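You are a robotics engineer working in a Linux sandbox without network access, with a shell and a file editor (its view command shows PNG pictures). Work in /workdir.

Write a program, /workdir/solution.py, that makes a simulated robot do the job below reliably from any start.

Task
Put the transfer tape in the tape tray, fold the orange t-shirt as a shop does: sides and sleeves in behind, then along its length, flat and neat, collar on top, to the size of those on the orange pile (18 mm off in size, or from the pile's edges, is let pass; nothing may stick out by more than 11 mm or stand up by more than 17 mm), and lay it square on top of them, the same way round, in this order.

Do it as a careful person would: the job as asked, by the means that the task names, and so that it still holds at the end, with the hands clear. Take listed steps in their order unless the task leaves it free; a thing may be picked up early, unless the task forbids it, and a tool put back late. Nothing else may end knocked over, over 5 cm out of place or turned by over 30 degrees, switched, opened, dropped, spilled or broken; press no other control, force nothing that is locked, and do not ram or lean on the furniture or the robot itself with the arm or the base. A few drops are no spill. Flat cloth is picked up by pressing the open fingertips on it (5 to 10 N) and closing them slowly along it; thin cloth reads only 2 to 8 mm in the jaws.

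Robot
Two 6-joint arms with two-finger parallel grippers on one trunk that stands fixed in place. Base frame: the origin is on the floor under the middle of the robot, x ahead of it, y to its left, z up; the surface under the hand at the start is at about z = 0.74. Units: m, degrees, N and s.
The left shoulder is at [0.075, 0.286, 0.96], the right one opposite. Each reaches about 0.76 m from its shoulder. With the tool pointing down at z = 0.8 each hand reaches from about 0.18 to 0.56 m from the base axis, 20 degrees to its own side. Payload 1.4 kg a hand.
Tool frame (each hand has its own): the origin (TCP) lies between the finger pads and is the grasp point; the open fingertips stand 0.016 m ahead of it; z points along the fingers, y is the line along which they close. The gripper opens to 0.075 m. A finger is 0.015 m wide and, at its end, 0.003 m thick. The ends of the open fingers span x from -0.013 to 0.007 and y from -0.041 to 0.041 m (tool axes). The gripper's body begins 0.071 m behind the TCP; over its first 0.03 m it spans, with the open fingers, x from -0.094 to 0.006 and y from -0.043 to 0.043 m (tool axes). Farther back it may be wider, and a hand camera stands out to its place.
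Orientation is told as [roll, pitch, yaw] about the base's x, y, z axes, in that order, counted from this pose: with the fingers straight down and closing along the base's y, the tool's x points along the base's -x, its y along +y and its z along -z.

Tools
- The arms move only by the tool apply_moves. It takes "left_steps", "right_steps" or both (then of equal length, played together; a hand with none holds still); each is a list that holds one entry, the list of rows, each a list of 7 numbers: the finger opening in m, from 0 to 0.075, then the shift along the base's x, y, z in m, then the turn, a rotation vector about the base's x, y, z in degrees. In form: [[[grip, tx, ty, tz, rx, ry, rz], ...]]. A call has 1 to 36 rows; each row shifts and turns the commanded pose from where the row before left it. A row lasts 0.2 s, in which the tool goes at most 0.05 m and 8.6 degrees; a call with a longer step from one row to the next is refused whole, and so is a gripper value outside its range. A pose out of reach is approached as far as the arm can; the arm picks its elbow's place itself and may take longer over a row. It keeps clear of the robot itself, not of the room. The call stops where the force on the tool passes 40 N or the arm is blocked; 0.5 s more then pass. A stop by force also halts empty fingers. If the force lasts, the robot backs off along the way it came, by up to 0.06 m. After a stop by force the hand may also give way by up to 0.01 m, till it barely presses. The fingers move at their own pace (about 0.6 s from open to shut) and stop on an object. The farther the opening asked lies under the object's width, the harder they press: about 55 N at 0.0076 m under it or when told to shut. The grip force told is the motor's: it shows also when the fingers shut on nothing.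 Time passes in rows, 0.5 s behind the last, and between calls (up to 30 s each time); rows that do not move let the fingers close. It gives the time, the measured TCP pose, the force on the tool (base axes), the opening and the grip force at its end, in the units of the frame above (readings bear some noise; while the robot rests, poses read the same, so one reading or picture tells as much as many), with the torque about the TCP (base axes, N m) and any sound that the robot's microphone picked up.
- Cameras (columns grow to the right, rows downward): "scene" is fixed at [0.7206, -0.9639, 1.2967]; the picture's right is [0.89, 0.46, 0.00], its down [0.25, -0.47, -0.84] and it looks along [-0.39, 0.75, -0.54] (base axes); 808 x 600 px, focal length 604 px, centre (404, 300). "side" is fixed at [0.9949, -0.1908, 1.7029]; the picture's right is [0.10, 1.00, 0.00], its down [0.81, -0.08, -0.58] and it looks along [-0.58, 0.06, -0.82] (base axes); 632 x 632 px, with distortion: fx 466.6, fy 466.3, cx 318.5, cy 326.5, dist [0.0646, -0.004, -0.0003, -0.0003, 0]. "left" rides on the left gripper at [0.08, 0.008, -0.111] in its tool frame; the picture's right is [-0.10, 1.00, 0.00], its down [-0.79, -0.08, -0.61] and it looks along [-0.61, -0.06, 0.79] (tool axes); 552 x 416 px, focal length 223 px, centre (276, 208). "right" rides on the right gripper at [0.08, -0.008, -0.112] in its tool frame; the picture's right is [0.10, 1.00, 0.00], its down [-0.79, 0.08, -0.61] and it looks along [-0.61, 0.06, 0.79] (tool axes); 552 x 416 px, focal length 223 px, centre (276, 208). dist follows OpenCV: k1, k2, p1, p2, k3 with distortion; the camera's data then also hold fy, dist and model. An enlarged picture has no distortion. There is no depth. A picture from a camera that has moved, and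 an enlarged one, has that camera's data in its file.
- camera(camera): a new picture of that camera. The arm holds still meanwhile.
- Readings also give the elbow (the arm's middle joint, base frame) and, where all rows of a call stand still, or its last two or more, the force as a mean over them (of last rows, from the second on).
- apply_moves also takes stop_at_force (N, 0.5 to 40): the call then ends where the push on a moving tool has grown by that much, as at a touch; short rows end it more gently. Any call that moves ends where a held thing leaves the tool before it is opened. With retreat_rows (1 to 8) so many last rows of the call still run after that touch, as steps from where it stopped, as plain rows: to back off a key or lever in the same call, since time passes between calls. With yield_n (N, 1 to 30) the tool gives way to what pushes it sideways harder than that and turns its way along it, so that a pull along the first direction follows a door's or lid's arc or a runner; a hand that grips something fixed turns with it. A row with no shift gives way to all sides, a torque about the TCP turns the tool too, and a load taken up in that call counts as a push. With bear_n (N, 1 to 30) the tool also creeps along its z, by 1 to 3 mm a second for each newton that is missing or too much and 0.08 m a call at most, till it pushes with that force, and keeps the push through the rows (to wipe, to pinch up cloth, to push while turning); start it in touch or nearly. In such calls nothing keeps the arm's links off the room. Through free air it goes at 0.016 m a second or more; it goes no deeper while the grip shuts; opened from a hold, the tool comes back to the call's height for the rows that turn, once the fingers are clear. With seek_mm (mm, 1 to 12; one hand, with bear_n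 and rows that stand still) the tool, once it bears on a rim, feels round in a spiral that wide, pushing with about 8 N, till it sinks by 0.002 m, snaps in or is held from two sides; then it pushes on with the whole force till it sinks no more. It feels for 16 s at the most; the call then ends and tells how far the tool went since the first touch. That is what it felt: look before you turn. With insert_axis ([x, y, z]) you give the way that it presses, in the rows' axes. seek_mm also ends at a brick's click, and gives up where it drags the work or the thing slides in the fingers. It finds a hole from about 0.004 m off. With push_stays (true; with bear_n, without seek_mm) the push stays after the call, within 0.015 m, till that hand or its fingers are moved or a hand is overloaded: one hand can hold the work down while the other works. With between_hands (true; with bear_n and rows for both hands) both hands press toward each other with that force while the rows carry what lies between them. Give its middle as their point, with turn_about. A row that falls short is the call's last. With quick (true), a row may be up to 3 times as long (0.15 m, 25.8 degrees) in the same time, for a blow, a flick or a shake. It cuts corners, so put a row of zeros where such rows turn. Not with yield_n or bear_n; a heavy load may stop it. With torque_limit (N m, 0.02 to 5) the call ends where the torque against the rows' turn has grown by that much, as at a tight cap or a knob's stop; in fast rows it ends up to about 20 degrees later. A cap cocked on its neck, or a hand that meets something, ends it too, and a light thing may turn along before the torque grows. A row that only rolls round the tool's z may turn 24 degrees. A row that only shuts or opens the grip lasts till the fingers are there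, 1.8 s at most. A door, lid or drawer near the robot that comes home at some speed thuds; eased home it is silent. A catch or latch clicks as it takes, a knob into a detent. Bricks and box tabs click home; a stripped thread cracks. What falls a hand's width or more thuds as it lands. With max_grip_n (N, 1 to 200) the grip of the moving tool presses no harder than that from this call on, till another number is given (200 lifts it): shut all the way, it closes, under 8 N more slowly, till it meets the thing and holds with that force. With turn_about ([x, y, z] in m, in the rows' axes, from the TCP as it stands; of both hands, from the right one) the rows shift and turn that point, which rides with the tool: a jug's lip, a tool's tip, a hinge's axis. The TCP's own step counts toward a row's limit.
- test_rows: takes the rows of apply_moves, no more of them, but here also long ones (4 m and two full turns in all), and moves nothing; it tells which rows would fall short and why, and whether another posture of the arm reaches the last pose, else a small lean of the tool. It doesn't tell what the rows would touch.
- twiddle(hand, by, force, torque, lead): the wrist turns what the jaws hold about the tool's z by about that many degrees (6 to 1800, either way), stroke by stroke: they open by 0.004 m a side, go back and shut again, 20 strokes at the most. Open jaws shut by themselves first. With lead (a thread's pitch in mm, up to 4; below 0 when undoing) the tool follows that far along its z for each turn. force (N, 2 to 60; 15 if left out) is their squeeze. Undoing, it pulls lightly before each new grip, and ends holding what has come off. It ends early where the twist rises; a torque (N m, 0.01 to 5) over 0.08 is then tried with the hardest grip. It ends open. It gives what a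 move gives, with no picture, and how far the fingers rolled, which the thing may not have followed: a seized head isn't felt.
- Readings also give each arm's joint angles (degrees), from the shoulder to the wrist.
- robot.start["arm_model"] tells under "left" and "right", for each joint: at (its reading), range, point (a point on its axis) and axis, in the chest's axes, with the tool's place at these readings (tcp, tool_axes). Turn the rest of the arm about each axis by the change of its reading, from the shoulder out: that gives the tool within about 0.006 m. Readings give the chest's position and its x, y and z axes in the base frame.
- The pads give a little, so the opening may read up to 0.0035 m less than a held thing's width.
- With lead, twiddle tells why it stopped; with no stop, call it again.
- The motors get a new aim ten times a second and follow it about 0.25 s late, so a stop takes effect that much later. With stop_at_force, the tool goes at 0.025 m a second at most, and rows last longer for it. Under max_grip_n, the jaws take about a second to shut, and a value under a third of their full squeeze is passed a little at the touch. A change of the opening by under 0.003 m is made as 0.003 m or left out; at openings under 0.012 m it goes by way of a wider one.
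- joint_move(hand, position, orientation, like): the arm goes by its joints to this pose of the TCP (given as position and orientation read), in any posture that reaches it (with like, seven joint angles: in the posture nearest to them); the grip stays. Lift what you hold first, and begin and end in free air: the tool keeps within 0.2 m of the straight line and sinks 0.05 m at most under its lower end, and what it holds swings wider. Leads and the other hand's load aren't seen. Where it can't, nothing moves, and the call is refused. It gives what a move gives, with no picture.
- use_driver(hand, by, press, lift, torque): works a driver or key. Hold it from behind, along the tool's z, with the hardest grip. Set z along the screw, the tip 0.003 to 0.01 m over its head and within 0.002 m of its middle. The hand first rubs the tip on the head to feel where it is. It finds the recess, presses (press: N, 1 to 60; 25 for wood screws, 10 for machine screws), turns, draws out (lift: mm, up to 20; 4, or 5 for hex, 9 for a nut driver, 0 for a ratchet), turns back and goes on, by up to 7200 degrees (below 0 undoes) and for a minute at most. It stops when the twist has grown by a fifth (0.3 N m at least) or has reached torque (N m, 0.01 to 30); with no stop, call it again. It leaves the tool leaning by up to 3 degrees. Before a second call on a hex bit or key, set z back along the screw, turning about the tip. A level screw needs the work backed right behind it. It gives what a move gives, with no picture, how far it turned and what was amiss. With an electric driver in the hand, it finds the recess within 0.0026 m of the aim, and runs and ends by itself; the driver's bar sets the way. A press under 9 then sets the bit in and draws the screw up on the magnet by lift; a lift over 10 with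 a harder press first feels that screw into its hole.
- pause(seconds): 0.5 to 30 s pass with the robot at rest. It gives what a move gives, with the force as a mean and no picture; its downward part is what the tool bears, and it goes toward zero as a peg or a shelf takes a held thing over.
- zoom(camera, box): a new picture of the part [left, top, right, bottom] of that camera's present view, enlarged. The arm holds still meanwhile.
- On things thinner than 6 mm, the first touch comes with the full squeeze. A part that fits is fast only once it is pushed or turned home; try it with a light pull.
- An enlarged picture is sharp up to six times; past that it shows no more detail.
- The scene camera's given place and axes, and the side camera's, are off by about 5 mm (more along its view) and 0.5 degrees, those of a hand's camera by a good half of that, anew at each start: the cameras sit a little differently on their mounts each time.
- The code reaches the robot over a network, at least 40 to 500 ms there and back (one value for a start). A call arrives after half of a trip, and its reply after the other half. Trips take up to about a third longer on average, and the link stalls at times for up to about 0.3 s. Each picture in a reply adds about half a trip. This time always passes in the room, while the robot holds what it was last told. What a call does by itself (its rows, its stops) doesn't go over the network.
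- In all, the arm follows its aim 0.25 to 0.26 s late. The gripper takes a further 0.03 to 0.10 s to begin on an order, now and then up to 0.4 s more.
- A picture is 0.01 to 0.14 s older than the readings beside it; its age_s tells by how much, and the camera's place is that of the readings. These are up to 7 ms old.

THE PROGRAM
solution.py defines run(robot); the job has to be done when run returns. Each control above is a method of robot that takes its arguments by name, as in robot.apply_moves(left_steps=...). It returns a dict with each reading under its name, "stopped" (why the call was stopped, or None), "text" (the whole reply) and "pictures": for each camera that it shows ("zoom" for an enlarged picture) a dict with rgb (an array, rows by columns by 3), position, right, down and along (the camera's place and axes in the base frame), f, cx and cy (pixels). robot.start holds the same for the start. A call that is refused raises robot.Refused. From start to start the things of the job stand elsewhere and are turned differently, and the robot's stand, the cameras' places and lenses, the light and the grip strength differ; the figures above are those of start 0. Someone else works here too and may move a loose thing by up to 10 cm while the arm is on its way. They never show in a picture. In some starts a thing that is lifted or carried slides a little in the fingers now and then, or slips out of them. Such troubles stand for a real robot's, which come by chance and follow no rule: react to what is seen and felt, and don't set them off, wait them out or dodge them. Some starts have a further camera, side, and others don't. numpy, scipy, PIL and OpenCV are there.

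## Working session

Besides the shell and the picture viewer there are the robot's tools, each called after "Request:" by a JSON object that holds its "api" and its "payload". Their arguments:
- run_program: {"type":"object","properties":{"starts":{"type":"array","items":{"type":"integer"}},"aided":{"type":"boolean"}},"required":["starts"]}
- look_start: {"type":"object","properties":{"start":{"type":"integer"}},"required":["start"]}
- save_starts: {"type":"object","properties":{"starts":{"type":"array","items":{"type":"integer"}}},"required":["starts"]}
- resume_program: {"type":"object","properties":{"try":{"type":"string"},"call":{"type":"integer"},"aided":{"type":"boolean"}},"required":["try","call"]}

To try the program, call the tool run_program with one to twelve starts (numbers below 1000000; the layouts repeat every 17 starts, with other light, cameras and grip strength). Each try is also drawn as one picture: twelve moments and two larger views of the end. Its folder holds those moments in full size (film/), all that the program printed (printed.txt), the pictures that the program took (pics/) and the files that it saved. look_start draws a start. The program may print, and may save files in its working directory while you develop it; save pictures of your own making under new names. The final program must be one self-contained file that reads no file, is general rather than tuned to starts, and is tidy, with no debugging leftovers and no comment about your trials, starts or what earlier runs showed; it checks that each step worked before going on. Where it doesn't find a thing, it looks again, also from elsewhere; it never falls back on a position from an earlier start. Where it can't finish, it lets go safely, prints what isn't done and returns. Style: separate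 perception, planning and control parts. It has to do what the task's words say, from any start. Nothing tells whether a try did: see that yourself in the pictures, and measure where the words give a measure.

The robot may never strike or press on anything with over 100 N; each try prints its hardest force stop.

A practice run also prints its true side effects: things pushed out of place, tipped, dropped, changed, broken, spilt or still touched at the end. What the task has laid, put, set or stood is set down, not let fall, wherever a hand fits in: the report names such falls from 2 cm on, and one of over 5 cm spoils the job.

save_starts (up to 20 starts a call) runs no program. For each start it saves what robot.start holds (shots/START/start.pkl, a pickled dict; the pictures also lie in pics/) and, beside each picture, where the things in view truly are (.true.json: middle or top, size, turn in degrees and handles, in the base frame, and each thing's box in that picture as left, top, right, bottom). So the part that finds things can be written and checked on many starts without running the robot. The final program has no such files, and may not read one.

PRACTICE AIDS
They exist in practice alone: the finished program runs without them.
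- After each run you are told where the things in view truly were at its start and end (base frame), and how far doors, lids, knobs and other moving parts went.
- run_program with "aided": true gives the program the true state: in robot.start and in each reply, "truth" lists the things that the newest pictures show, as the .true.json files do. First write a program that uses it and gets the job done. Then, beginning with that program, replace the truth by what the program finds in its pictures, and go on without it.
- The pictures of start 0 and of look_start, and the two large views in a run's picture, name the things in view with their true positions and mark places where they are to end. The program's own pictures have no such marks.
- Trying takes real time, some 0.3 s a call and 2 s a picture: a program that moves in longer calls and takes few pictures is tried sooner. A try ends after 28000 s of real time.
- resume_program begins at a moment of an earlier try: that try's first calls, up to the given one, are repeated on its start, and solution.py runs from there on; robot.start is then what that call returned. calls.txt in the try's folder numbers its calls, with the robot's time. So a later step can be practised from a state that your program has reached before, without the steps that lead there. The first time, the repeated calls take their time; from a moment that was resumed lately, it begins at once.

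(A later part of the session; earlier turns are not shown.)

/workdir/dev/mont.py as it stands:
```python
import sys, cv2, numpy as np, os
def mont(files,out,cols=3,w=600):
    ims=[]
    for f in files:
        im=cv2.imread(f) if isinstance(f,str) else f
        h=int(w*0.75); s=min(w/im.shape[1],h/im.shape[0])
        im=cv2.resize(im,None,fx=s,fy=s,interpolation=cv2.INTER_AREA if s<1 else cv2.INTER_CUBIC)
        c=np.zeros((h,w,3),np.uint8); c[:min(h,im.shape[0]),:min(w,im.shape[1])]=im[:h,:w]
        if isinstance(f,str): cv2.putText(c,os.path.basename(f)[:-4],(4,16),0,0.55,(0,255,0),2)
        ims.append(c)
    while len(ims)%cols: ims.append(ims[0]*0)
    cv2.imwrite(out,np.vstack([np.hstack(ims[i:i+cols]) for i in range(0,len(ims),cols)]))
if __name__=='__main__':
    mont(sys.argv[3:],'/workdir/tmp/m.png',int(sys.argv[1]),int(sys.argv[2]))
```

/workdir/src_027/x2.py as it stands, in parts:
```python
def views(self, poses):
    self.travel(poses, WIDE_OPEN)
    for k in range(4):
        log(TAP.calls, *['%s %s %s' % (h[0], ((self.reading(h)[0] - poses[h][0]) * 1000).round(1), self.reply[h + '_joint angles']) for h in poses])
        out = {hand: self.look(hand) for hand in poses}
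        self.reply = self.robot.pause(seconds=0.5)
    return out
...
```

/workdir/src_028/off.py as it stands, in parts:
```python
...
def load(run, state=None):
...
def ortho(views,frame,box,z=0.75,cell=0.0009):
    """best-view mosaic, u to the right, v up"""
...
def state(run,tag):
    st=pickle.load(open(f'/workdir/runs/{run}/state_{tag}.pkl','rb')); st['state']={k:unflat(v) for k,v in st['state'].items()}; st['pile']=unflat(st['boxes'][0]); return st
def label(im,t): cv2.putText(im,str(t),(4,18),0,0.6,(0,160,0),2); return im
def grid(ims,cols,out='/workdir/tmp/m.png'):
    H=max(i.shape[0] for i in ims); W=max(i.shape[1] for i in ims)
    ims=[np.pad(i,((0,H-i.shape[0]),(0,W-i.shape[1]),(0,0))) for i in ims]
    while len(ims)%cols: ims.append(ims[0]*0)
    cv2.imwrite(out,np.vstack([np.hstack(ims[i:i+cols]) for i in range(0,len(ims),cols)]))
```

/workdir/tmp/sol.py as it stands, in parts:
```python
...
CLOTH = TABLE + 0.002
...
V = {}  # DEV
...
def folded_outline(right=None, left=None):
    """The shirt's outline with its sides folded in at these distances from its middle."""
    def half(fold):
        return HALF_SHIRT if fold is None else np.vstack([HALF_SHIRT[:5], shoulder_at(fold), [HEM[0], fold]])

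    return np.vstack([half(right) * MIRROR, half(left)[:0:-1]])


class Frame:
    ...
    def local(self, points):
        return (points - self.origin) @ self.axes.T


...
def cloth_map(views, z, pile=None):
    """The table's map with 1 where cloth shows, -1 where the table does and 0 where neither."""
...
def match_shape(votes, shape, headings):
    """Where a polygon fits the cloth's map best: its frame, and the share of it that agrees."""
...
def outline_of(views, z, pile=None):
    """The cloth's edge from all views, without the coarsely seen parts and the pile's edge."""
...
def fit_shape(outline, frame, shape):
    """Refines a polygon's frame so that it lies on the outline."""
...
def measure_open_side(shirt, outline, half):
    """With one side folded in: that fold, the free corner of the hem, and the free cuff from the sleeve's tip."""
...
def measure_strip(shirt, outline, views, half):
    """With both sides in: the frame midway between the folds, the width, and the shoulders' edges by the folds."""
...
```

```bash
cd /workdir/src; cat f_job.py z_dev.py x1.py off.py build.sh ed.py
```

```text
# ---------------------------------------------------------------- the job

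ATTEMPTS = 4
DEEPER = 0.003
# Looks at the flat shirt: the spot on it, distance, twist of the tool and slant.
SURVEY_LOOKS = (((0.42, 0.13), 0.24, 80, (15, 0)), ((0.40, 0.10), 0.32, 0, (15, 0)),
                ((0.19, 0.20), 0.2, -30, (20, 15)), ((0.12, 0.21), 0.24, -90, (0, 0)),
                ((0.03, 0.09), 0.22, 20, (0, 0)), ((0.13, 0.2), 0.22, 80, (0, -10)),
                ((0.2, 0.08), 0.36, 45, (0, 0)))
CLOTH_LOOKS = ((60, (5, 0), 0.32), (-20, (0, 0), 0.34), (100, (20, 10), 0.32), (-70, (0, -10), 0.36), (20, (25, -10), 0.38))


class Job:
    def __init__(self, robot):
        self.hands = Hands(robot)
        self.planner = self.hands.planner
        self.shirt = self.tape = self.hub = self.packet = None

    def look_at(self, targets, distance, twist=0., slant=(0., 0.), floor=0.83):
        """Pictures of one point for each hand given, taken together."""
        divide = (targets['left'][1] + targets['right'][1]) / 2 if len(targets) == 2 else None
        self.hands.travel({hand: self.planner.view_pose(hand, at_height(target, TABLE), distance, twist, slant, divide, floor)
                           for hand, target in targets.items()}, WIDE_OPEN)
        return self.hands.look(targets)

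    def look_over_table(self, x=0.42, twist=0.):
        return [view for y in (0.45, 0.14)
                for view in self.look_at({hand: (x, SIDE[hand] * y) for hand in HANDS}, 0.42, twist)]

    def search(self, name, find, views=()):
        """Looks for a thing in the views at hand, then all over the table."""
        found = find(views) if views else None
        for x, twist in ((0.42, 0), (0.55, 60), (0.3, -60)):
            if found is None:
                found = find(self.look_over_table(x, twist))
        if found is None:
            raise Trouble(f'the {name} is not to be seen')
        return found

    def survey(self):
        """Finds the shirt, by it the errors of both arms, and then the other things."""
        for attempt in range(ATTEMPTS):
            views = self.look_over_table(0.42 + 0.03 * attempt, 20 * attempt)
            shirt = match_shape(cloth_map(views, CLOTH), SHIRT, range(-180, 180, 4))[0]
            for (u, v), distance, twist, slant in SURVEY_LOOKS:
                spots = sorted([shirt.at(u, v), shirt.at(u, -v)], key=lambda spot: -spot[1])
                views += self.look_at(dict(zip(HANDS, spots)), distance, twist, slant, 0.81)
            self.shirt, misfits = calibrate({'left': views[::2], 'right': views[1::2]}, shirt)
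            log('shirt', self.shirt.origin, self.shirt.heading, np.round(misfits, 1), [a.errors.round(1).tolist() for a in self.hands.arms.values()])  # DEV
            if len(misfits) >= len(views) - 3 and np.percentile(misfits, 80) < 2:
                break
        else:
            raise Trouble('the shirt is not seen lying flat')
        self.planner.tray = self.search('tray', find_tray, views)
        self.tape = self.search('tape', find_tape, views)
        self.measure_pile(views)

    def look_round(self, target, find):
        """Looks at a folded shirt from three sides, and from farther off if it isn't found."""
        for attempt in range(ATTEMPTS):
            views = [view for twist, slant in ((-70, (0, -20)), (0, (0, 0)), (70, (0, 20)))
                     for view in self.look_at({'right': target}, 0.34 + 0.03 * attempt, twist + 10 * attempt, slant, 0.87)]
            try:
                return find(views)
            except Trouble as trouble:
                log('   not found:', trouble)  # DEV
                if attempt == ATTEMPTS - 1:
                    raise

    def measure_pile(self, views):
        near = self.search('pile', lambda views: find_other_cloth(views, self.shirt), views)
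        self.planner.pile, self.hub = self.look_round(near, lambda views: find_pile(views, near))
        log('pile', self.planner.pile.frame.origin, self.planner.pile.frame.heading, np.round(self.planner.pile[1:4], 4))  # DEV

    def check_pile(self):
        """Measures the pile anew if its print is no longer where it was."""
        views = self.look_at({'right': self.hub}, 0.34, floor=0.87)
        with suppress(Trouble):
            log('   hub moved', find_hub(views, self.hub, self.hub[2:]) - self.hub)  # DEV
            if length(find_hub(views, self.hub, self.hub[2:]) - self.hub) < 0.012:
                return
        self.planner.pile, self.hub = self.look_round(self.hub, lambda views: find_pile(views, self.hub))

    # ---- the tape

    def put_tape_away(self):
        """Brings the roll to the tray, by way of the table's middle if no one hand reaches both."""
        for _ in range(2 * ATTEMPTS):
            tray = self.planner.tray
            owner = 'left' if tray.frame.origin[1] > 0 else 'right'
            views = self.look_at({owner: tray.frame.origin}, 0.27)
            tray = self.planner.tray = self.search('tray', find_tray, views)
            if outside(self.tape, tray) < 0:
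                self.tape = self.search('tape', find_tape, views)
            log('tape', self.tape, 'tray', tray.frame.origin)  # DEV
            if outside(self.tape, tray) < -0.015:
                return
            grips = self.planner.roll_grips(owner, [self.tape, tray.frame.origin + 0.003 * UP])
            hand = owner if grips else next(hand for hand in HANDS if hand != owner)
            grips = grips or self.planner.roll_grips(hand, [self.tape, HANDOVER])
            if not grips:
                raise Trouble('the tape is out of reach')
            self.hands.rest([other for other in HANDS if other != hand])
            self.tape = self.search('tape', find_tape, self.carry_tape(hand, *grips, tray if hand == owner else None))
            self.hands.rest([hand] if hand != owner else [])
        raise Trouble('the tape does not get into the tray')

    def carry_tape(self, hand, grip, goal, tray):
        """One try at moving the roll; gives pictures of where the try ended."""
        hands = self.hands
        hands.hover({hand: grip}, WIDE_OPEN)
        views = hands.look([hand])
        seen = find_tape(views)
        log('   grip', hand, grip[0], grip[1][:, 2], 'seen', seen)  # DEV
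        if seen is None or length((seen - self.tape) * FLAT) > 0.022:
            return views
        grip = grip[0] + (seen - self.tape) * FLAT, grip[1]
        hands.settle({hand: raised(grip, 0.025)})
        hands.settle({hand: grip})
        hands.grip([hand], 0, max_grip_n=15)
        taken = hands.pose(hand)
        log('   taken', taken[0], hands.gap(hand))  # DEV
        if hands.holds_roll(hand):
            goal = raised(goal, taken[0][2] - grip[0][2] + 0.001)
            hands.settle({hand: raised(taken, CARRY_HEIGHT)}, 0.005)
            hands.swing({hand: raised(goal, CARRY_HEIGHT)}, None, 0.016, 0.16)
        if hands.holds_roll(hand):
            hands.settle({hand: raised(goal, CARRY_HEIGHT)}, 0.005)
            if tray and not tray_is_under(hands.look([hand])[0], tray):
                log('   tray gone')  # DEV
                goal = taken
                hands.swing({hand: raised(goal, CARRY_HEIGHT)}, None, 0.016, 0.16)
            hands.settle({hand: goal}, 0.003)
        log('   down', hands.pose(hand)[0], hands.gap(hand))  # DEV
        hands.release([hand], 0.064, max_grip_n=200)
        return self.look_at({hand: hands.pose(hand)[0]}, 0.24)

    # ---- looking at the shirt

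    @property
    def width(self):
        return self.planner.pile.width - V['less']

    def see_cloth(self, shape, spots, measure=lambda *seen: None):
        """Looks at the shirt, more and more, till its known outline is found and can be measured."""
        views, expected = [], self.shirt
        for twist, slant, distance in CLOTH_LOOKS:
            views += self.look_at({hand: self.shirt.at(*spot) for hand, spot in spots.items()}, distance, twist, slant)
            if len(views) >= 2 * len(spots):
                frame, agreement = match_shape(cloth_map(views, CLOTH, self.planner.pile), shape,
                                               expected.heading + np.arange(-30, 31, 3))
                log('   seen', frame.origin, frame.heading, agreement)  # DEV
                if agreement > 0.6:
                    with suppress(Trouble):
                        outline = outline_of(views, CLOTH + 0.002, self.planner.pile)
                        self.shirt = fit_shape(outline, frame, shape)
                        return Cloth(self.shirt, shape, measure(self.shirt, outline, views))
        raise Trouble('the shirt does not lie as it should')

    def see_flat(self):
        return self.see_cloth(SHIRT, {'left': (0.36, 0), 'right': (0.12, 0)})

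    def see_open_side(self):
        half = self.width / 2
        return self.see_cloth(folded_outline(left=half), {'left': (0.36, -0.01), 'right': (0.12, -0.03)},
                              lambda frame, outline, views: measure_open_side(frame, outline, half))

    def see_strip(self):
        """The shirt with both sides in; its frame then lies midway between the folds."""
        half = self.width / 2
        strip = self.see_cloth(folded_outline(half, half), {'left': (0.32, 0), 'right': (0.05, 0)},
                               lambda frame, outline, views: measure_strip(frame, outline, views, half))
        self.shirt, width, shoulders = strip.marks
        log('strip', self.shirt.origin, self.shirt.heading, 'width %.4f' % width, shoulders)  # DEV
        truth(self.shirt)  # DEV
        return Cloth(self.shirt, strip.shape, (width, shoulders))

    def see_packet(self):
        self.hands.rest(['left'])
        self.packet = self.look_round(self.shirt.origin, lambda views: find_packet(views, self.shirt))
        log('packet', self.packet.frame.origin, self.packet.frame.heading, 'turned', self.packet.frame.heading - self.shirt.heading, np.round(self.packet[1:4], 4))  # DEV
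        truth(self.packet.frame)  # DEV
        self.shirt = self.packet.frame
        return self.packet

    def see_on_pile(self):
        pile = self.planner.pile
        return self.look_round(pile.frame.origin, lambda views: find_on_pile(views, self.packet, pile))

    # ---- handling the shirt

    def handle(self, see, act, cloth=None):
        """Acts on the shirt as it was seen; after a mishap, lets go, looks again and tries anew."""
        for attempt in range(ATTEMPTS):
            try:
                return act(see() if attempt or not cloth else cloth, attempt)
            except Mishap as mishap:
                log('   MISHAP', mishap)  # DEV
                self.hands.let_go()
                if attempt == ATTEMPTS - 1:
                    raise

    def approach(self, cloth, paths, opening, attempt):
        """Brings the hands over the paths' beginning; on a first try, checks that the shirt still lies there."""
        log('   plan %.2f' % self.planner.last[0], self.planner.last[1])  # DEV
        self.hands.hover(step_of(paths, 0), opening)
        if not attempt and not lies_at(self.hands.look(paths), cloth.frame, cloth.shape, self.planner.pile):
            raise Mishap('the shirt was moved')

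    def take(self, cloth, paths, opening, attempt):
        self.approach(cloth, paths, opening + DEEPER * attempt, attempt)
        self.hands.pinch(step_of(paths, 0))

    def slide_into_place(self, see, plan, cloth=None):
        """Slides the shirt till it is seen where the plan wants it; gives that last sight of it."""
        def slide(cloth, attempt):
            paths, goal = plan(cloth)
            self.approach(cloth, paths, 0.07, attempt)
            self.hands.slide(paths)
            return goal

        for _ in range(ATTEMPTS):
            self.shirt = goal = self.handle(see, slide, cloth)
            cloth = see()
            middle = cloth.shape.mean(0)
            log('slid to', goal.at(*middle), goal.heading, 'off', cloth.frame.at(*middle) - goal.at(*middle), cloth.frame.heading - goal.heading)  # DEV
            if abs(wrap(cloth.frame.heading - goal.heading)) < 12 and length(cloth.frame.at(*middle) - goal.at(*middle)) < 0.035:
                return cloth
        raise Trouble('the shirt does not slide into place')

    def flip(self, shirt, attempt):
        paths, laid = self.planner.flip(shirt.frame, self.width / 2)
        self.take(shirt, paths, 0.03, attempt)
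        self.hands.carry(step_of(paths, slice(6)), 0.18)
        self.hands.carry(step_of(paths, slice(5, None)), 0.14)
        self.hands.release(HANDS)
        self.shirt = laid

    def fold_side(self, shirt, attempt):
        fold, hem_corner, cuff = shirt.marks
        log('flipped', self.shirt.origin, self.shirt.heading, 'near', self.shirt.local(fold.origin), fold.heading, 'hem', self.shirt.local(hem_corner), 'sleeve', self.shirt.local(cuff.origin))  # DEV
        paths = self.planner.side_fold(fold, hem_corner, cuff, self.width, DEEPER * attempt)
        self.take(shirt, paths, 0.028, attempt)
        self.hands.carry(paths, 0.12)
        self.hands.stroke_out(step_of(paths, -1), 0.045 * fold.across)
        self.shirt = Frame(fold.at(0, -self.width / 2), fold.heading)

    def fold_collar(self, strip, attempt):
        width, shoulders = strip.marks
        grips = {hand: point + [V['depth'] + DEEPER * attempt, 0] for hand, point in shoulders.items()}
        paths = self.planner.collar_lift(strip.frame, grips)
        self.take(strip, paths, 0.03, attempt)
        self.hands.carry(paths, 0.14)
        hem = find_hem(outline_of(self.hands.look(HANDS), CLOTH + 0.004, self.planner.pile), strip.frame, width)
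        log('   hem', strip.frame.local(hem.origin), hem.heading - strip.frame.heading, grips)  # DEV
        paths = self.planner.collar_lay(hem, grips)
        log('   lay', self.planner.last)  # DEV
        self.hands.carry({hand: [self.hands.pose(hand)] + path[:-1] for hand, path in paths.items()}, 0.12)
        self.hands.stroke_out(step_of(paths, -1), 0.06 * hem.along)
        self.shirt = Frame(hem.at(-HALF_LENGTH / 2), hem.heading)

    def drag(self, packet, attempt):
        self.check_pile()
        paths = self.planner.drag(packet, DEEPER * attempt)
        self.take(packet, paths, 0.05, attempt)
        self.hands.carry(step_of(paths, slice(10)), 0.09)  # DEV
        snap('drag', self.planner.pile.frame.at(0.08, 0.1), 0.4, ('scene',))  # DEV
        paths = step_of(paths, slice(9, None))  # DEV
        self.hands.carry(paths, 0.09)
        self.hands.settle(step_of(paths, -1))
        self.hands.release(['right'], 0.03)

    def tug(self, seen, attempt):
        paths, inward = self.planner.tug(*seen, DEEPER * attempt)
        log('   plan %.2f' % self.planner.last[0], self.planner.last[1])  # DEV
        self.hands.hover(step_of(paths, 0), 0.04)
        self.hands.pinch(step_of(paths, 0), 0.016 * inward)
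        self.hands.carry(paths, 0.05)
        self.hands.settle(step_of(paths, -1))
        self.hands.release(['right'], 0.03)

    # ---- the steps

    def fold_first_side(self):
        """Turns the shirt across, lifts it by the line of one fold and lays it face down with that side on its back."""
        shirt = self.slide_into_place(self.see_flat, self.planner.spin, Cloth(self.shirt, SHIRT, None))
        self.handle(self.see_flat, self.flip, shirt)

    def fold_second_side(self):
        self.handle(self.see_open_side, self.fold_side)

    def fold_in_half(self):
        """Lifts the strip by its shoulders and lays them on the hem, so that the collar comes on top."""
        self.handle(self.see_strip, self.fold_collar, self.slide_into_place(self.see_strip, self.planner.strip_slide))

    def lay_on_pile(self):
        self.handle(self.see_packet, self.drag, self.slide_into_place(self.see_packet, self.planner.packet_slide))

    def square_on_pile(self):
        """Tugs at the shirt's corners till it lies square; the more tugs it took, the more is let pass."""
        for tolerance in np.linspace(0.006, 0.013, 7):
            seen = self.see_on_pile()
            log('on pile', (1000 * self.planner.misplacement(seen[0])).round(1)); on_pile(self)  # DEV
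            if length(self.planner.misplacement(seen[0])) < tolerance:
                return
            self.handle(self.see_on_pile, self.tug, seen)
        raise Trouble('the shirt does not come to lie square')


# ---------------------------------------------------------------- dev
import os, re, pickle, time
np.set_printoptions(precision=4, suppress=True, linewidth=220)
def log(*a):
    with open('log.txt', 'a') as f: print(*a, file=f)
def which(): return int(re.search(r'start(\d+)', os.getcwd()).group(1))
class Tap:
    def __init__(s, robot, calls=0):
        s.robot = robot; s.start = dict(robot.start); s.Refused = robot.Refused; s.calls = calls; s.truth = {}; s.t0 = time.time(); s.t = 0; s.note(s.start); s.pics = dict(s.start.get('pictures') or {}); s.n = 0
    def note(s, r):
        for t in r.get('truth') or []:
            if 'centre' in t and not (t['name'].startswith('folded') and t['centre'][2] < 0.76): s.truth[t['name']] = t
        s.t = r.get('t', s.t)
    def __getattr__(s, name):
        def call(**kw):
            r = getattr(s.robot, name)(**kw); s.calls += 1; s.note(r)
            if name == 'apply_moves':
                extra = [l for l in r['text'].split('\n') if not l.startswith(('t:', 'left_', 'right_', 'chest', 'left joints allow', 'right joints allow', 'stops so', 'hardest', 'truth'))]
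                if extra: log('   NOTE', s.calls, extra)
                if r['stopped']: log('   STOPPED', s.calls, r['stopped'])
            return r
        return call
TAP = None; SEEN = []
_picture = Hands.picture
def picture(s, hand):
    p = _picture(s, hand)
    SEEN.append((TAP.calls, hand, {**p, 'rgb': cv2.imencode('.png', p['rgb'])[1]}, s.reading(hand), s.gap(hand), dict(TAP.truth), s.arms[hand].errors))
    return p
Hands.picture = picture
def say(job, tag, hands=HANDS):
    h = job.hands
    log('%-9s #%d t=%.0f rt=%.0f' % (tag, TAP.calls, TAP.t, time.time() - TAP.t0), *['| %s %s F%s gap %.1f' % (k[0], h.pose(k)[0], h.reply[k + '_force'], 1000 * h.gap(k)) for k in hands])
def snap(tag, X, size=0.45, cams=('side',)):
    for c in cams:
        if c not in TAP.pics:
            try: TAP.pics[c] = TAP.camera(camera=c)['pictures'][c]
            except TAP.Refused: c = 'scene'; TAP.pics[c] = TAP.pics.get(c) or TAP.camera(camera=c)['pictures'][c]
        p = TAP.pics[c]; d = np.asarray(X) - p['position']; z = d @ p['along']
        u = p['f'] * (d @ p['right']) / z + p['cx']; v = p['f'] * (d @ p['down']) / z + p['cy']; s = p['f'] * size / z / 2; H, W = p['rgb'].shape[:2]
        box = [int(max(0, u - s * 1.33)), int(max(0, v - s)), int(min(W, u + s * 1.33)), int(min(H, v + s))]
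        if box[2] - box[0] < 10 or box[3] - box[1] < 10: continue
        TAP.n += 1; cv2.imwrite('z%02d_%s_%s.jpg' % (TAP.n, tag, c), TAP.zoom(camera=c, box=box)['pictures']['zoom']['rgb'][:, :, ::-1])
def truth(frame=None, tag=''):
    t = TAP.truth.get('orange t-shirt')
    if t:
        f = (lambda p: (np.c_[frame.local(np.array(p).reshape(-1, 3)), np.array(p).reshape(-1, 3)[:, 2] - TABLE] * 1000).round().astype(int).tolist()) if frame else (lambda p: p)
        log('   TRUTH', tag, {k: f(t[k]) for k in ('corners', 'own_corners', 'neck')}, t['top_z'])
def on_pile(job):
    t = TAP.truth.get('folded orange t-shirt'); s = TAP.truth.get('orange t-shirt')
    snap('pile', job.planner.pile.frame.origin + 0.04 * UP, 0.3, ('scene',))
    if t and s:
        T = Frame(t['centre'], t['yaw'] + 90); c = T.local(np.array(s['corners'])); c = c[np.argsort(heading_of(c - c.mean(0)))]; r = lambda p: (1000 * p).round().astype(int).tolist()
        log('   ONPILE mid', r(c.mean(0)), '%.1f' % np.mean((heading_of(c - c.mean(0)) % 90) - 45), 'ADCB', r(c), 'neck', r(T.local(np.array(s['neck']))), s['top_z'], 'pile seen', r(T.local(job.planner.pile.frame.origin)), '%.1f' % (job.planner.pile.frame.heading - T.heading))
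def flat(o):
    if isinstance(o, Frame): return ('Frame', o.origin, o.heading)
    if isinstance(o, Box): return ('Box', [flat(x) for x in o])
    return o
def unflat(o):
    if isinstance(o, tuple) and isinstance(o[0], str): return Frame(*o[1:]) if o[0] == 'Frame' else Box(*map(unflat, o[1]))
    return o
def checkpoint(job, tag):
    log('== CHECKPOINT', tag, 'call', TAP.calls, 't=%.0f rt=%.0f' % (TAP.t, time.time() - TAP.t0))
    pickle.dump(dict(calls=TAP.calls, start={k: v for k, v in TAP.start.items() if k in ('arm_model', 'chest position', 'chest axes')}, reply={k: v for k, v in job.hands.reply.items() if k != 'pictures'}, opening=job.hands.opening,
                     errors={h: a.errors for h, a in job.hands.arms.items()}, boxes=[flat(job.planner.pile), flat(job.planner.tray)], state={k: flat(v) for k, v in vars(job).items() if k not in ('hands', 'planner')}), open('state_%s.pkl' % tag, 'wb'))
def begin(robot, resume=None):
    global TAP
    st = pickle.load(open(resume, 'rb')) if resume else None
    TAP = Tap(robot, st['calls'] if st else 0)
    if st: TAP.start.update({**st['reply'], **st['start']})
    job = Job(TAP)
    if st:
        job.hands.opening = st['opening']
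        for h in HANDS: job.hands.arms[h].errors = st['errors'][h]
        job.planner.pile, job.planner.tray = map(unflat, st['boxes'])
        for k, v in st['state'].items(): setattr(job, k, unflat(v))
    return job
def run(robot):
    import traceback
    try: main(robot)
    except Exception: log(traceback.format_exc())
    finally: pickle.dump(SEEN, open('seen.pkl', 'wb'))
def variants(k):
    V.update(less=0.003,taper=[0.004,0.01][k%2],spsi=[0,20][k//2%2],depth=[0.017,0.021][k//4%2],inset=0.014,short=0.03,top=[0.06,0.08][k//3%2],final=40); log(V)
def main(robot):
    job = begin(robot); variants(which()%12)
    for step in ('survey', 'put_tape_away', 'fold_first_side', 'fold_second_side', 'fold_in_half','lay_on_pile','square_on_pile'):
        getattr(job, step)(); checkpoint(job, step)
    job.hands.rest(HANDS)
import sys, glob; sys.path.insert(0,'/workdir/tmp'); sys.path.insert(0,'/workdir/dev')
from sol import *
import sol
sol.log=print
from mont import mont
def load(run, state=None):
    seen=pickle.load(open(f'/workdir/runs/{run}/seen.pkl','rb'))
    arms={h:Arm(np.array([0.06,0.3*SIDE[h],0.96])) for h in HANDS}; views=[]
    for call,h,pic,reading,gap,tr,*e in seen:
        if e: arms[h].errors=e[0]
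        pic['rgb']=cv2.imdecode(pic['rgb'],1); v=View(pic,arms[h],reading,gap); v.rgb=pic['rgb']; v.hand=h; v.call=call; v.truth=tr; views.append(v)
    if state:
        st=pickle.load(open(state if '/' in state else f'/workdir/runs/{run}/state_{state}.pkl','rb'))
        for h in HANDS: arms[h].errors=st['errors'][h]
    return arms,views
def true_shirt(t):
    c=np.array(t['own_corners']); n=np.array(t['neck']); hem=c[np.argsort(-length(c-n))[:2]].mean(0)
    return Frame(n,heading_of(hem-n))
def overlay(v,polys=(),z=CLOTH,edges=True):
    im=v.rgb[:,:,::-1].copy()
    if edges:
        for p in v.edge: cv2.circle(im,tuple(int(x) for x in p),1,(255,0,0),-1)
    for P in polys:
        P=np.vstack([np.linspace(a,b,20) for a,b in zip(P,np.roll(P,-1,0))]); px=v.pixels(P)
        for a,b in zip(px,px[1:]):
            if a[0]!=-99 and b[0]!=-99: cv2.line(im,tuple(int(x*4-2) for x in a),tuple(int(x*4-2) for x in b),(0,255,0),1,cv2.LINE_AA,2)
    return im
def ortho(views,frame,box,z=0.75,cell=0.0009):
    """best-view mosaic, u to the right, v up"""
    G=np.dstack(np.meshgrid(np.arange(box[0],box[1],cell),np.arange(box[3],box[2],-cell))); P=frame.world(G); P[...,2]=z
    out=np.zeros(P.shape,np.uint8); best=np.full(P.shape[:2],9.)
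    for v in views:
        px=v.pixels(P); im=sample(v.rgb[:,:,::-1].copy(),px); c=v.camera()[0]
        bad=cv2.dilate((sample(v.dark.astype(np.float32),px,1.)>0.5).astype(np.uint8)&(px[...,1]>165),np.ones((9,9)))>0
        bad|=(px.min(-1)<2)|(px[...,0]>550)|(px[...,1]>414)
        d=length(P-c)**2/(c[2]-z)+bad*3
        m=d<best; out[m]=im[m]; best[m]=d[m]
    return out
def state(run,tag):
    st=pickle.load(open(f'/workdir/runs/{run}/state_{tag}.pkl','rb')); st['state']={k:unflat(v) for k,v in st['state'].items()}; st['pile']=unflat(st['boxes'][0]); return st
def label(im,t): cv2.putText(im,str(t),(4,18),0,0.6,(0,160,0),2); return im
def grid(ims,cols,out='/workdir/tmp/m.png'):
    H=max(i.shape[0] for i in ims); W=max(i.shape[1] for i in ims)
    ims=[np.pad(i,((0,H-i.shape[0]),(0,W-i.shape[1]),(0,0))) for i in ims]
    while len(ims)%cols: ims.append(ims[0]*0)
    cv2.imwrite(out,np.vstack([np.hstack(ims[i:i+cols]) for i in range(0,len(ims),cols)]))
#!/bin/bash
cd /workdir/src; cat a_base.py b_arm.py c_see.py d_plan.py e_ctl.py f_job.py z_dev.py "$@" > ../solution.py; cp ../solution.py ../tmp/sol.py; python3 -m py_compile ../solution.py
def sub(f,a,b):
    s=open(f).read(); assert s.count(a)==1,(f,a,s.count(a)); open(f,'w').write(s.replace(a,b))
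def between(f,a,b,new):
    s=open(f).read(); i=s.index(a); j=s.index(b,i) if b else len(s); open(f,'w').write(s[:i]+new+s[j:])
```

```bash
cd /workdir; for s in 325 326 328 329 330 334; do echo "=== $s"; grep -n "" runs/031_start$s/log.txt | sed -n '/CHECKPOINT fold_first/,/Traceback/p' | cut -c1-250 | grep -v "over \[" | head -60; done
```

```text
=== 325
37:== CHECKPOINT fold_first_side call 143 t=240 rt=1134
38:   seen [ 0.274  -0.3045  0.742 ] 87.0 0.9455604
39:flipped [ 0.2811 -0.3044  0.742 ] 88.20752038081389 near [0.     0.1073] 87.60686327869041 hem [ 0.4827 -0.184 ] sleeve [ 0.102  -0.2875]
40:   sleeve yaw 0
41:   plan 0.00 [0. 0. 0. 0. 0. 0.]
42:   lies_at 21 2841
44:   bear [ 1.2  1.  -1.4] [1.7 1.1 0.9]
45:   shut [ 2.1  2.3 -1.5] [ 2.6 -0.   0.4] [0.0022, 0.003]
46:   lift [-3.5  5.4  7.1] [-4.  -1.2  6.3] [0.0022, 0.003]
47:   carried [ 6.  -0.8  7. ] [ 7.1  3.4 10. ] [0.0022, 0.0029]
48:== CHECKPOINT fold_second_side call 169 t=285 rt=1481
49:   seen [ 0.2862 -0.2973  0.742 ] 87.60686327869041 0.8868757
50:   seen [ 0.2862 -0.3013  0.742 ] 87.60686327869041 0.8869397
51:   taper 3.4
52:strip [ 0.281  -0.3009  0.742 ] 87.05851696163927 width 0.1951 {'left': array([0.0093, 0.0778]), 'right': array([-0.0021, -0.0784])}
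53:   TRUTH  {'corners': [[480, -103, 16], [476, 101, 8], [9, 77, 11], [-12, -72, 3]], 'own_corners': [[479, 36, 8], [480, -41, 14], [102, 81, 15], [104, -70, 6]], 'neck': [[4, -17, 2]]} 0.767
54:   plan 0.02 [15. 15.  1.  0.  0.  0.]
55:   lies_at 0 3262
57:   bear [-0.1 -0.4 -0.5] [-0.6  0.1  3.1]
58:   slid [ 9.5 -7.4  1.8] [9.6 1.4 2.6]
59:   seen [ 0.3014 -0.2376  0.742 ] 56.0 0.817488
60:   seen [ 0.3054 -0.2336  0.742 ] 56.0 0.80761325
61:   seen [ 0.3014 -0.2376  0.742 ] 56.0 0.8097497
62:   seen [ 0.3054 -0.2336  0.742 ] 56.0 0.8174902
63:Traceback (most recent call last):
=== 326
34:== CHECKPOINT fold_first_side call 151 t=217 rt=1045
35:   seen [ 0.2774 -0.2124  0.742 ] 87.0 0.8122767
36:   seen [ 0.2774 -0.2124  0.742 ] 87.0 0.80603456
37:   seen [ 0.2774 -0.2124  0.742 ] 87.0 0.8097207
38:   seen [ 0.2774 -0.2124  0.742 ] 87.0 0.8095284
39:Traceback (most recent call last):
=== 328
30:== CHECKPOINT fold_first_side call 136 t=173 rt=948
31:   seen [ 0.2825 -0.2295  0.742 ] 90.0 0.92085624
32:flipped [ 0.2801 -0.2293  0.742 ] 89.42215712552601 near [0.     0.1007] 89.34953929775344 hem [ 0.4828 -0.1812] sleeve [ 0.106 -0.282]
33:   sleeve yaw 0
34:   plan 0.02 [0. 0. 0. 7. 1. 0.]
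35:   lies_at 22 2745
37:   bear [ 1.8 -0.1  0.2] [2.  0.4 0.9]
38:   shut [2.5 0.5 0.2] [2.1 0.2 0.9] [0.0023, 0.0019]
39:   lift [-1.4  1.6 11.4] [-0.9 -1.   9.5] [0.0023, 0.0019]
40:   carried [ 3.5 -0.8  5.2] [5.3 0.4 4.8] [0.0023, 0.0019]
41:== CHECKPOINT fold_second_side call 162 t=211 rt=1357
42:   seen [ 0.2893 -0.2255  0.742 ] 89.34953929775344 0.9397803
43:   seen [ 0.2893 -0.2295  0.742 ] 89.34953929775344 0.9445283
44:   seen [ 0.2893 -0.2295  0.742 ] 89.34953929775344 0.94837505
45:   seen [ 0.2893 -0.2295  0.742 ] 89.34953929775344 0.9516784
46:Traceback (most recent call last):
=== 329
30:== CHECKPOINT fold_first_side call 140 t=207 rt=964
31:   seen [ 0.274  -0.3015  0.742 ] 90.0 0.9270417
32:flipped [ 0.2808 -0.3012  0.742 ] 90.69117619969322 near [0.     0.0971] 91.17689480771367 hem [ 0.4805 -0.1815] sleeve [ 0.1002 -0.2834]
33:   sleeve yaw 0
34:   plan 0.00 [0. 0. 0. 0. 0. 0.]
35:   lies_at 19 2836
37:   bear [ 1.1 -0.2 -0.4] [-0.1  0.9  1.3]
38:   shut [ 0.1 -0.4 -0.4] [1.7 0.2 0.8] [0.0027, 0.0018]
39:   lift [-2.4  0.2 10.8] [-5.4 -0.9  6.5] [0.0027, 0.0018]
40:   carried [ 4.8 -0.8  4.6] [7.6 0.8 7.6] [0.0027, 0.0018]
41:== CHECKPOINT fold_second_side call 163 t=240 rt=1234
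42:   seen [ 0.2766 -0.2974  0.742 ] 88.17689480771367 0.889589
43:   seen [ 0.2888 -0.2975  0.742 ] 91.17689480771367 0.8935424
44:   seen [ 0.2888 -0.2975  0.742 ] 91.17689480771367 0.8964654
45:   seen [ 0.2888 -0.2975  0.742 ] 91.17689480771367 0.901723
46:Traceback (most recent call last):
=== 330
30:== CHECKPOINT fold_first_side call 137 t=187 rt=866
31:   seen [ 0.2824 -0.3175  0.742 ] 90.0 0.93225825
32:flipped [ 0.2815 -0.3163  0.742 ] 89.64511099583078 near [0.    0.103] 89.16597757004831 hem [ 0.4811 -0.1816] sleeve [ 0.1008 -0.2865]
33:   sleeve yaw 0
34:   plan 0.00 [0. 0. 0. 0. 0. 0.]
35:   lies_at 21 2844
37:   bear [ 1.7 -0.5 -1. ] [2.6 0.8 0. ]
38:   shut [ 1.1  0.9 -1.6] [ 3.6 -0.2  0.4] [0.0024, 0.0022]
39:   lift [0.2 2.1 9.9] [-2.2 -2.   8.7] [0.0024, 0.0022]
40:   carried [ 2.3 -0.4  5.6] [7.  2.6 6.2] [0.0024, 0.0022]
41:== CHECKPOINT fold_second_side call 161 t=228 rt=1229
42:   seen [ 0.2926 -0.3135  0.742 ] 89.16597757004831 0.91880536
43:   seen [ 0.2926 -0.3135  0.742 ] 89.16597757004831 0.92596996
44:   seen [ 0.2926 -0.3135  0.742 ] 89.16597757004831 0.9264866
45:   taper 2.5
46:strip [ 0.2877 -0.3142  0.742 ] 88.26520750404788 width 0.2015 {'left': array([0.0079, 0.0844]), 'right': array([ 0.0029, -0.0793])}
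47:   TRUTH  {'corners': [[482, -103, 2], [476, 102, 2], [7, 83, 10], [7, -91, 6]], 'own_corners': [[479, 23, 8], [482, -50, 14], [104, 64, 14], [94, -68, 6]], 'neck': [[3, -11, 2]]} 0.764
48:   plan 0.02 [15. 15.  1.  0.  0.  0.]
49:   lies_at 0 3301
51:   bear [-0.4 -1.1  0.2] [-0.2 -0.3  1.7]
52:   slid [ 1.8 -5.8  2. ] [11.   1.4  1.2]
53:   seen [ 0.3    -0.2022  0.742 ] 44.0 0.88421255
54:   taper -1.5
55:strip [ 0.3046 -0.2086  0.742 ] 46.09861859778931 width 0.1970 {'left': array([0.0105, 0.09  ]), 'right': array([ 0.0024, -0.0722])}
56:   TRUTH  {'corners': [[481, -82, 12], [472, 96, 2], [13, 91, 9], [6, -82, 4]], 'own_corners': [[471, 16, 11], [477, -30, 16], [112, 69, 12], [94, -63, 6]], 'neck': [[5, -3, 2]]} 0.767
57:slid to [ 0.3442 -0.1541  0.742 ] 44.0 off [ 0.0096 -0.0035  0.    ] 2.0986185977893115
58:   plan 0.03 [26.  8.  1.  2.  3.  1.]
59:   lies_at 0 2173
61:   bear [-0.  -0.8  6. ] [-0.1  0.   1.1]
62:   shut [ 4.1 -4.5  6.5] [0.9 1.7 1.1] [0.0018, 0.0025]
63:   lift [ 0.8  1.5 10.5] [-4.3  1.  12.8] [0.0016, 0.0025]
64:   carried [-0.5 -1.1  4.2] [ 1.6 -1.3  0.8] [0.0016, 0.0025]
65:   hem [ 0.2358 -0.0086] 4.52059669366502 {'left': array([0.0315, 0.09  ]), 'right': array([ 0.0234, -0.0722])}
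66:   lay (np.float64(0.02478111790593651), array([21.,  9.,  0., 16.,  9.,  0.]))
67:   NOTE 211 ['stopped in row 15 (left hand): the held thing left the tool; the commanded pose is now the measured one']
68:   STOPPED 211 stopped in row 15 (left hand): the held thing left the tool; the commanded pose is now the measured one
69:   carried [-0.  -0.4  4.4] [ 1.  -2.3  6.4] [0.0, 0.0025]
70:   MISHAP the cloth slipped from the fingers
71:   seen [ 0.3006 -0.2982  0.742 ] 58.09861859778931 0.37296703
72:   seen [ 0.2846 -0.3262  0.742 ] 58.09861859778931 0.37965602
73:   seen [ 0.2886 -0.3182  0.742 ] 58.09861859778931 0.3805516
74:   seen [ 0.2846 -0.3262  0.742 ] 58.09861859778931 0.371777
75:Traceback (most recent call last):
=== 334
33:== CHECKPOINT fold_first_side call 133 t=174 rt=869
34:   seen [ 0.2783 -0.2175  0.742 ] 90.0 0.9235241
35:flipped [ 0.2868 -0.2163  0.742 ] 91.00559372027872 near [0.  0.1] 91.0103433537875 hem [ 0.4821 -0.1816] sleeve [ 0.1021 -0.2854]
36:   sleeve yaw 0
37:   plan 0.04 [ 0.  0.  0. 14.  2.  1.]
38:   NOTE 142 ["right hand out of reach, approached as far as the arm can: row 7 (row 7: the arm can't take that pose from this posture; short by 0.019 m and 2.0 degrees)"]
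39:   lies_at 24 2861
40:   NOTE 150 ["right hand out of reach, approached as far as the arm can: row 1 (row 1: the arm can't take that pose from this posture; short by 0.008 m and 1.0 degrees)"]
41:   NOTE 151 ["right hand out of reach, approached as far as the arm can: row 1 (row 1: the arm can't take that pose from this posture; short by 0.004 m and 1.0 degrees)"]
42:   unsettled [ 1.1  0.6 -0.3] [ 3.1  0.6 11.7]
43:   unsettled [-0.6 -0.  -1.9] [-5.3 -2.  -5.2]
45:   bear [ 1.4 -0.8  1.3] [0.1 1.7 5.1]
46:   shut [1.7 0.5 1.4] [-1.2  0.   4.5] [0.003, 0.0]
47:   NOTE 157 ['stopped in row 2 (right hand): the held thing left the tool; the commanded pose is now the measured one']
48:   STOPPED 157 stopped in row 2 (right hand): the held thing left the tool; the commanded pose is now the measured one
49:   lift [-2.2  0.2 10.1] [-7.9 -1.5  7.6] [0.002, 0.0]
50:   MISHAP the cloth cannot be pinched up
51:   NOTE 161 ['right hand out of reach, approached as far as the arm can: row 2 (row 2: joint 4 at its end (1 is at the shoulder); short by 0.016 m and 8.0 degrees)']
52:   travel held up 0.2114406710090967
53:   seen [ 0.2944 -0.215   0.742 ] 91.00559372027872 0.9321921
54:flipped [ 0.2968 -0.2133  0.742 ] 91.06250365890558 near [0.     0.1008] 90.96050242496733 hem [ 0.4826 -0.1777] sleeve [ 0.1024 -0.2793]
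55:   sleeve yaw 0
56:   plan 0.05 [ 0.  0.  0. 15.  2.  1.]
57:   NOTE 173 ["right hand out of reach, approached as far as the arm can: row 7 (row 7: the arm can't take that pose from this posture; short by 0.005 m and 0.0 degrees)"]
58:   NOTE 174 ["right hand out of reach, approached as far as the arm can: row 2 (row 2: the arm can't take that pose from this posture; short by 0.008 m and 0.0 degrees)"]
59:   NOTE 175 ["right hand out of reach, approached as far as the arm can: row 2 (row 2: the arm can't take that pose from this posture; short by 0.011 m and 2.0 degrees)"]
60:   NOTE 176 ["right hand out of reach, approached as far as the arm can: row 1 (row 1: the arm can't take that pose from this posture; short by 0.008 m and 1.0 degrees)"]
62:   bear [0.7 0.  1.7] [0.3 0.3 4.8]
63:   shut [0.9 1.7 1.5] [7.4 4.3 5.6] [0.0032, 0.0023]
64:   lift [-3.4  2.4 10.7] [-3.6  0.7 10.9] [0.0032, 0.0023]
65:   carried [ -1.2 -12.3   4.2] [19.3 12.6 11.8] [0.0032, 0.0023]
66:== CHECKPOINT fold_second_side call 189 t=261 rt=1519
67:   seen [ 0.3361 -0.1929  0.742 ] 93.96050242496733 0.72053844
68:   taper 3.2
69:strip [ 0.3271 -0.1795  0.742 ] 93.97520723350766 width 0.1833 {'left': array([0.0098, 0.0727]), 'right': array([-0.0113, -0.0718])}
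70:   TRUTH  {'corners': [[-6, -86, 5], [440, -110, 8], [454, 90, 9], [15, 82, 11]], 'own_corners': [[448, 16, 18], [449, -50, 16], [75, 43, 27], [86, -75, 7]], 'neck': [[-2, -16, 2]]} 0.777
71:   plan 0.01 [5. 6. 0. 0. 0. 0.]
72:   lies_at 81 3023
74:   bear [-0.9  0.7  0.1] [ 0.2 -0.2  3.5]
75:   slid [-4.3  3.8  4.2] [12.2  2.2  1.7]
76:   seen [ 0.3011 -0.1375  0.742 ] 51.0 0.77579254
77:   taper 2.0
78:strip [ 0.2895 -0.1262  0.742 ] 49.11905500474532 width 0.1832 {'left': array([0.0088, 0.0729]), 'right': array([-0.0075, -0.0745])}
79:   TRUTH  {'corners': [[451, -105, 9], [460, 86, 8], [13, 78, 11], [-15, -76, 2]], 'own_corners': [[454, 10, 18], [455, -44, 16], [81, 46, 28], [94, -77, 7]], 'neck': [[3, -21, 2]]} 0.776
80:slid to [ 0.3376 -0.0727  0.742 ] 48.0 off [-0.0017  0.0001  0.    ] 1.11905500474532
81:   plan 0.03 [16.  7.  1. 11.  7.  1.]
82:   lies_at 6 1984
84:   bear [ 2.  -1.3  7.1] [2.5 0.6 1.5]
85:   shut [ 6.7 -4.5  7.2] [3.  4.7 1.7] [0.0027, 0.0031]
86:   lift [ 1.8  2.1 13.7] [-0.9  2.5 13.1] [0.0023, 0.0029]
87:   carried [1.1 1.7 6. ] [ 3.1 -4.2  0.1] [0.0023, 0.0029]
88:   hem [ 0.22   -0.0097] 0.013734434766980996 {'left': array([0.0258, 0.0729]), 'right': array([ 0.0095, -0.0745])}
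89:   lay (np.float64(0.018168592607836764), array([12.,  8.,  0., 22.,  9.,  1.]))
90:   carried [ 0.2 -4.4  0.4] [-9.5 -2.7 -0.3] [0.0016, 0.0029]
91:   unsettled [-1.1  0.1  0.1] [10.8  4.4 10.9]
92:   MISHAP a hand does not get to its place
93:   seen [ 0.2452 -0.3871  0.742 ] 67.11905500474532 0.24649999
94:   seen [ 0.2452 -0.3871  0.742 ] 67.11905500474532 0.22382055
95:   seen [ 0.2301 -0.3821  0.742 ] 64.11905500474532 0.22426303
96:   seen [ 0.2301 -0.3821  0.742 ] 64.11905500474532 0.23019227
```

```bash
cd /workdir; cat > tmp/w1.py <<'E'
import sys; sys.path.insert(0,'/workdir/src')
from off import *
import traceback
sol.V.update(less=0.003,inset=0.014)
ims=[]
for s,tag,n in ((325,'fold_second_side',10),(328,'fold_second_side',10),(329,'fold_second_side',10),(326,'fold_first_side',10)):
    run='031_start%d'%s; arms,views=load(run,tag); st=state(run,tag); vs=views[-n:]
    pile=st['pile']; half=(pile.width-0.003)/2
    shape=folded_outline(half,half) if s!=326 else folded_outline(left=half)
    frame,agr=match_shape(cloth_map(vs,CLOTH,pile),shape,np.arange(30,120,3))
    outline=outline_of(vs,CLOTH+0.002,pile); sh=fit_shape(outline,frame,shape)
    try:
        print(s, measure_strip(sh,outline,vs,half) if s!=326 else measure_open_side(sh,outline,half))
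    except Trouble: print(s, traceback.format_exc()[-700:])
    box=(-0.08,0.56,-0.3 if s==326 else -0.16,0.16)
    im=ortho(vs,sh,box,0.746)
    for p in sh.local(outline.points): cv2.circle(im,(int((p[0]-box[0])/0.0009),int((box[3]-p[1])/0.0009)),1,(255,0,0),-1)
    ims.append(label(im,s))
grid(ims,2)
E
python3 tmp/w1.py
```

```text
325 Traceback (most recent call last):
  File "/workdir/tmp/w1.py", line 13, in <module>
    print(s, measure_strip(sh,outline,vs,half) if s!=326 else measure_open_side(sh,outline,half))
             ~~~~~~~~~~~~~^^^^^^^^^^^^^^^^^^^^
  File "/workdir/tmp/sol.py", line 693, in measure_strip
    v = fit_side(collar_end, strip, *ends).point[1] - side * V['inset']
        ~~~~~~~~^^^^^^^^^^^^^^^^^^^^^^^^^^
  File "/workdir/tmp/sol.py", line 476, in fit_side
    raise Trouble('an edge of the cloth is not where it should be')
sol.Trouble: an edge of the cloth is not where it should be

328 Traceback (most recent call last):
  File "/workdir/tmp/w1.py", line 13, in <module>
    print(s, measure_strip(sh,outline,vs,half) if s!=326 else measure_open_side(sh,outline,half))
             ~~~~~~~~~~~~~^^^^^^^^^^^^^^^^^^^^
  File "/workdir/tmp/sol.py", line 693, in measure_strip
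    v = fit_side(collar_end, strip, *ends).point[1] - side * V['inset']
        ~~~~~~~~^^^^^^^^^^^^^^^^^^^^^^^^^^
  File "/workdir/tmp/sol.py", line 476, in fit_side
    raise Trouble('an edge of the cloth is not where it should be')
sol.Trouble: an edge of the cloth is not where it should be

329 Traceback (most recent call last):
  File "/workdir/tmp/w1.py", line 13, in <module>
    print(s, measure_strip(sh,outline,vs,half) if s!=326 else measure_open_side(sh,outline,half))
             ~~~~~~~~~~~~~^^^^^^^^^^^^^^^^^^^^
  File "/workdir/tmp/sol.py", line 693, in measure_strip
    v = fit_side(collar_end, strip, *ends).point[1] - side * V['inset']
        ~~~~~~~~^^^^^^^^^^^^^^^^^^^^^^^^^^
  File "/workdir/tmp/sol.py", line 476, in fit_side
    raise Trouble('an edge of the cloth is not where it should be')
sol.Trouble: an edge of the cloth is not where it should be

326                                                          ~~~~~~~~~~~~~~~~~^^^^^^^^^^^^^^^^^
  File "/workdir/tmp/sol.py", line 678, in measure_open_side
    side, hem, cuff, top = (fit_side(outline, shirt, start * MIRROR, end * MIRROR) for start, end in (
    ^^^^^^^^^^^^^^^^^^^^
  File "/workdir/tmp/sol.py", line 678, in <genexpr>
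    side, hem, cuff, top = (fit_side(outline, shirt, start * MIRROR, end * MIRROR) for start, end in (
                            ~~~~~~~~^^^^^^^^^^^^^^^^^^^^^^^^^^^^^^^^^^^^^^^^^^^^^^
  File "/workdir/tmp/sol.py", line 476, in fit_side
    raise Trouble('an edge of the cloth is not where it should be')
sol.Trouble: an edge of the cloth is not where it should be
```

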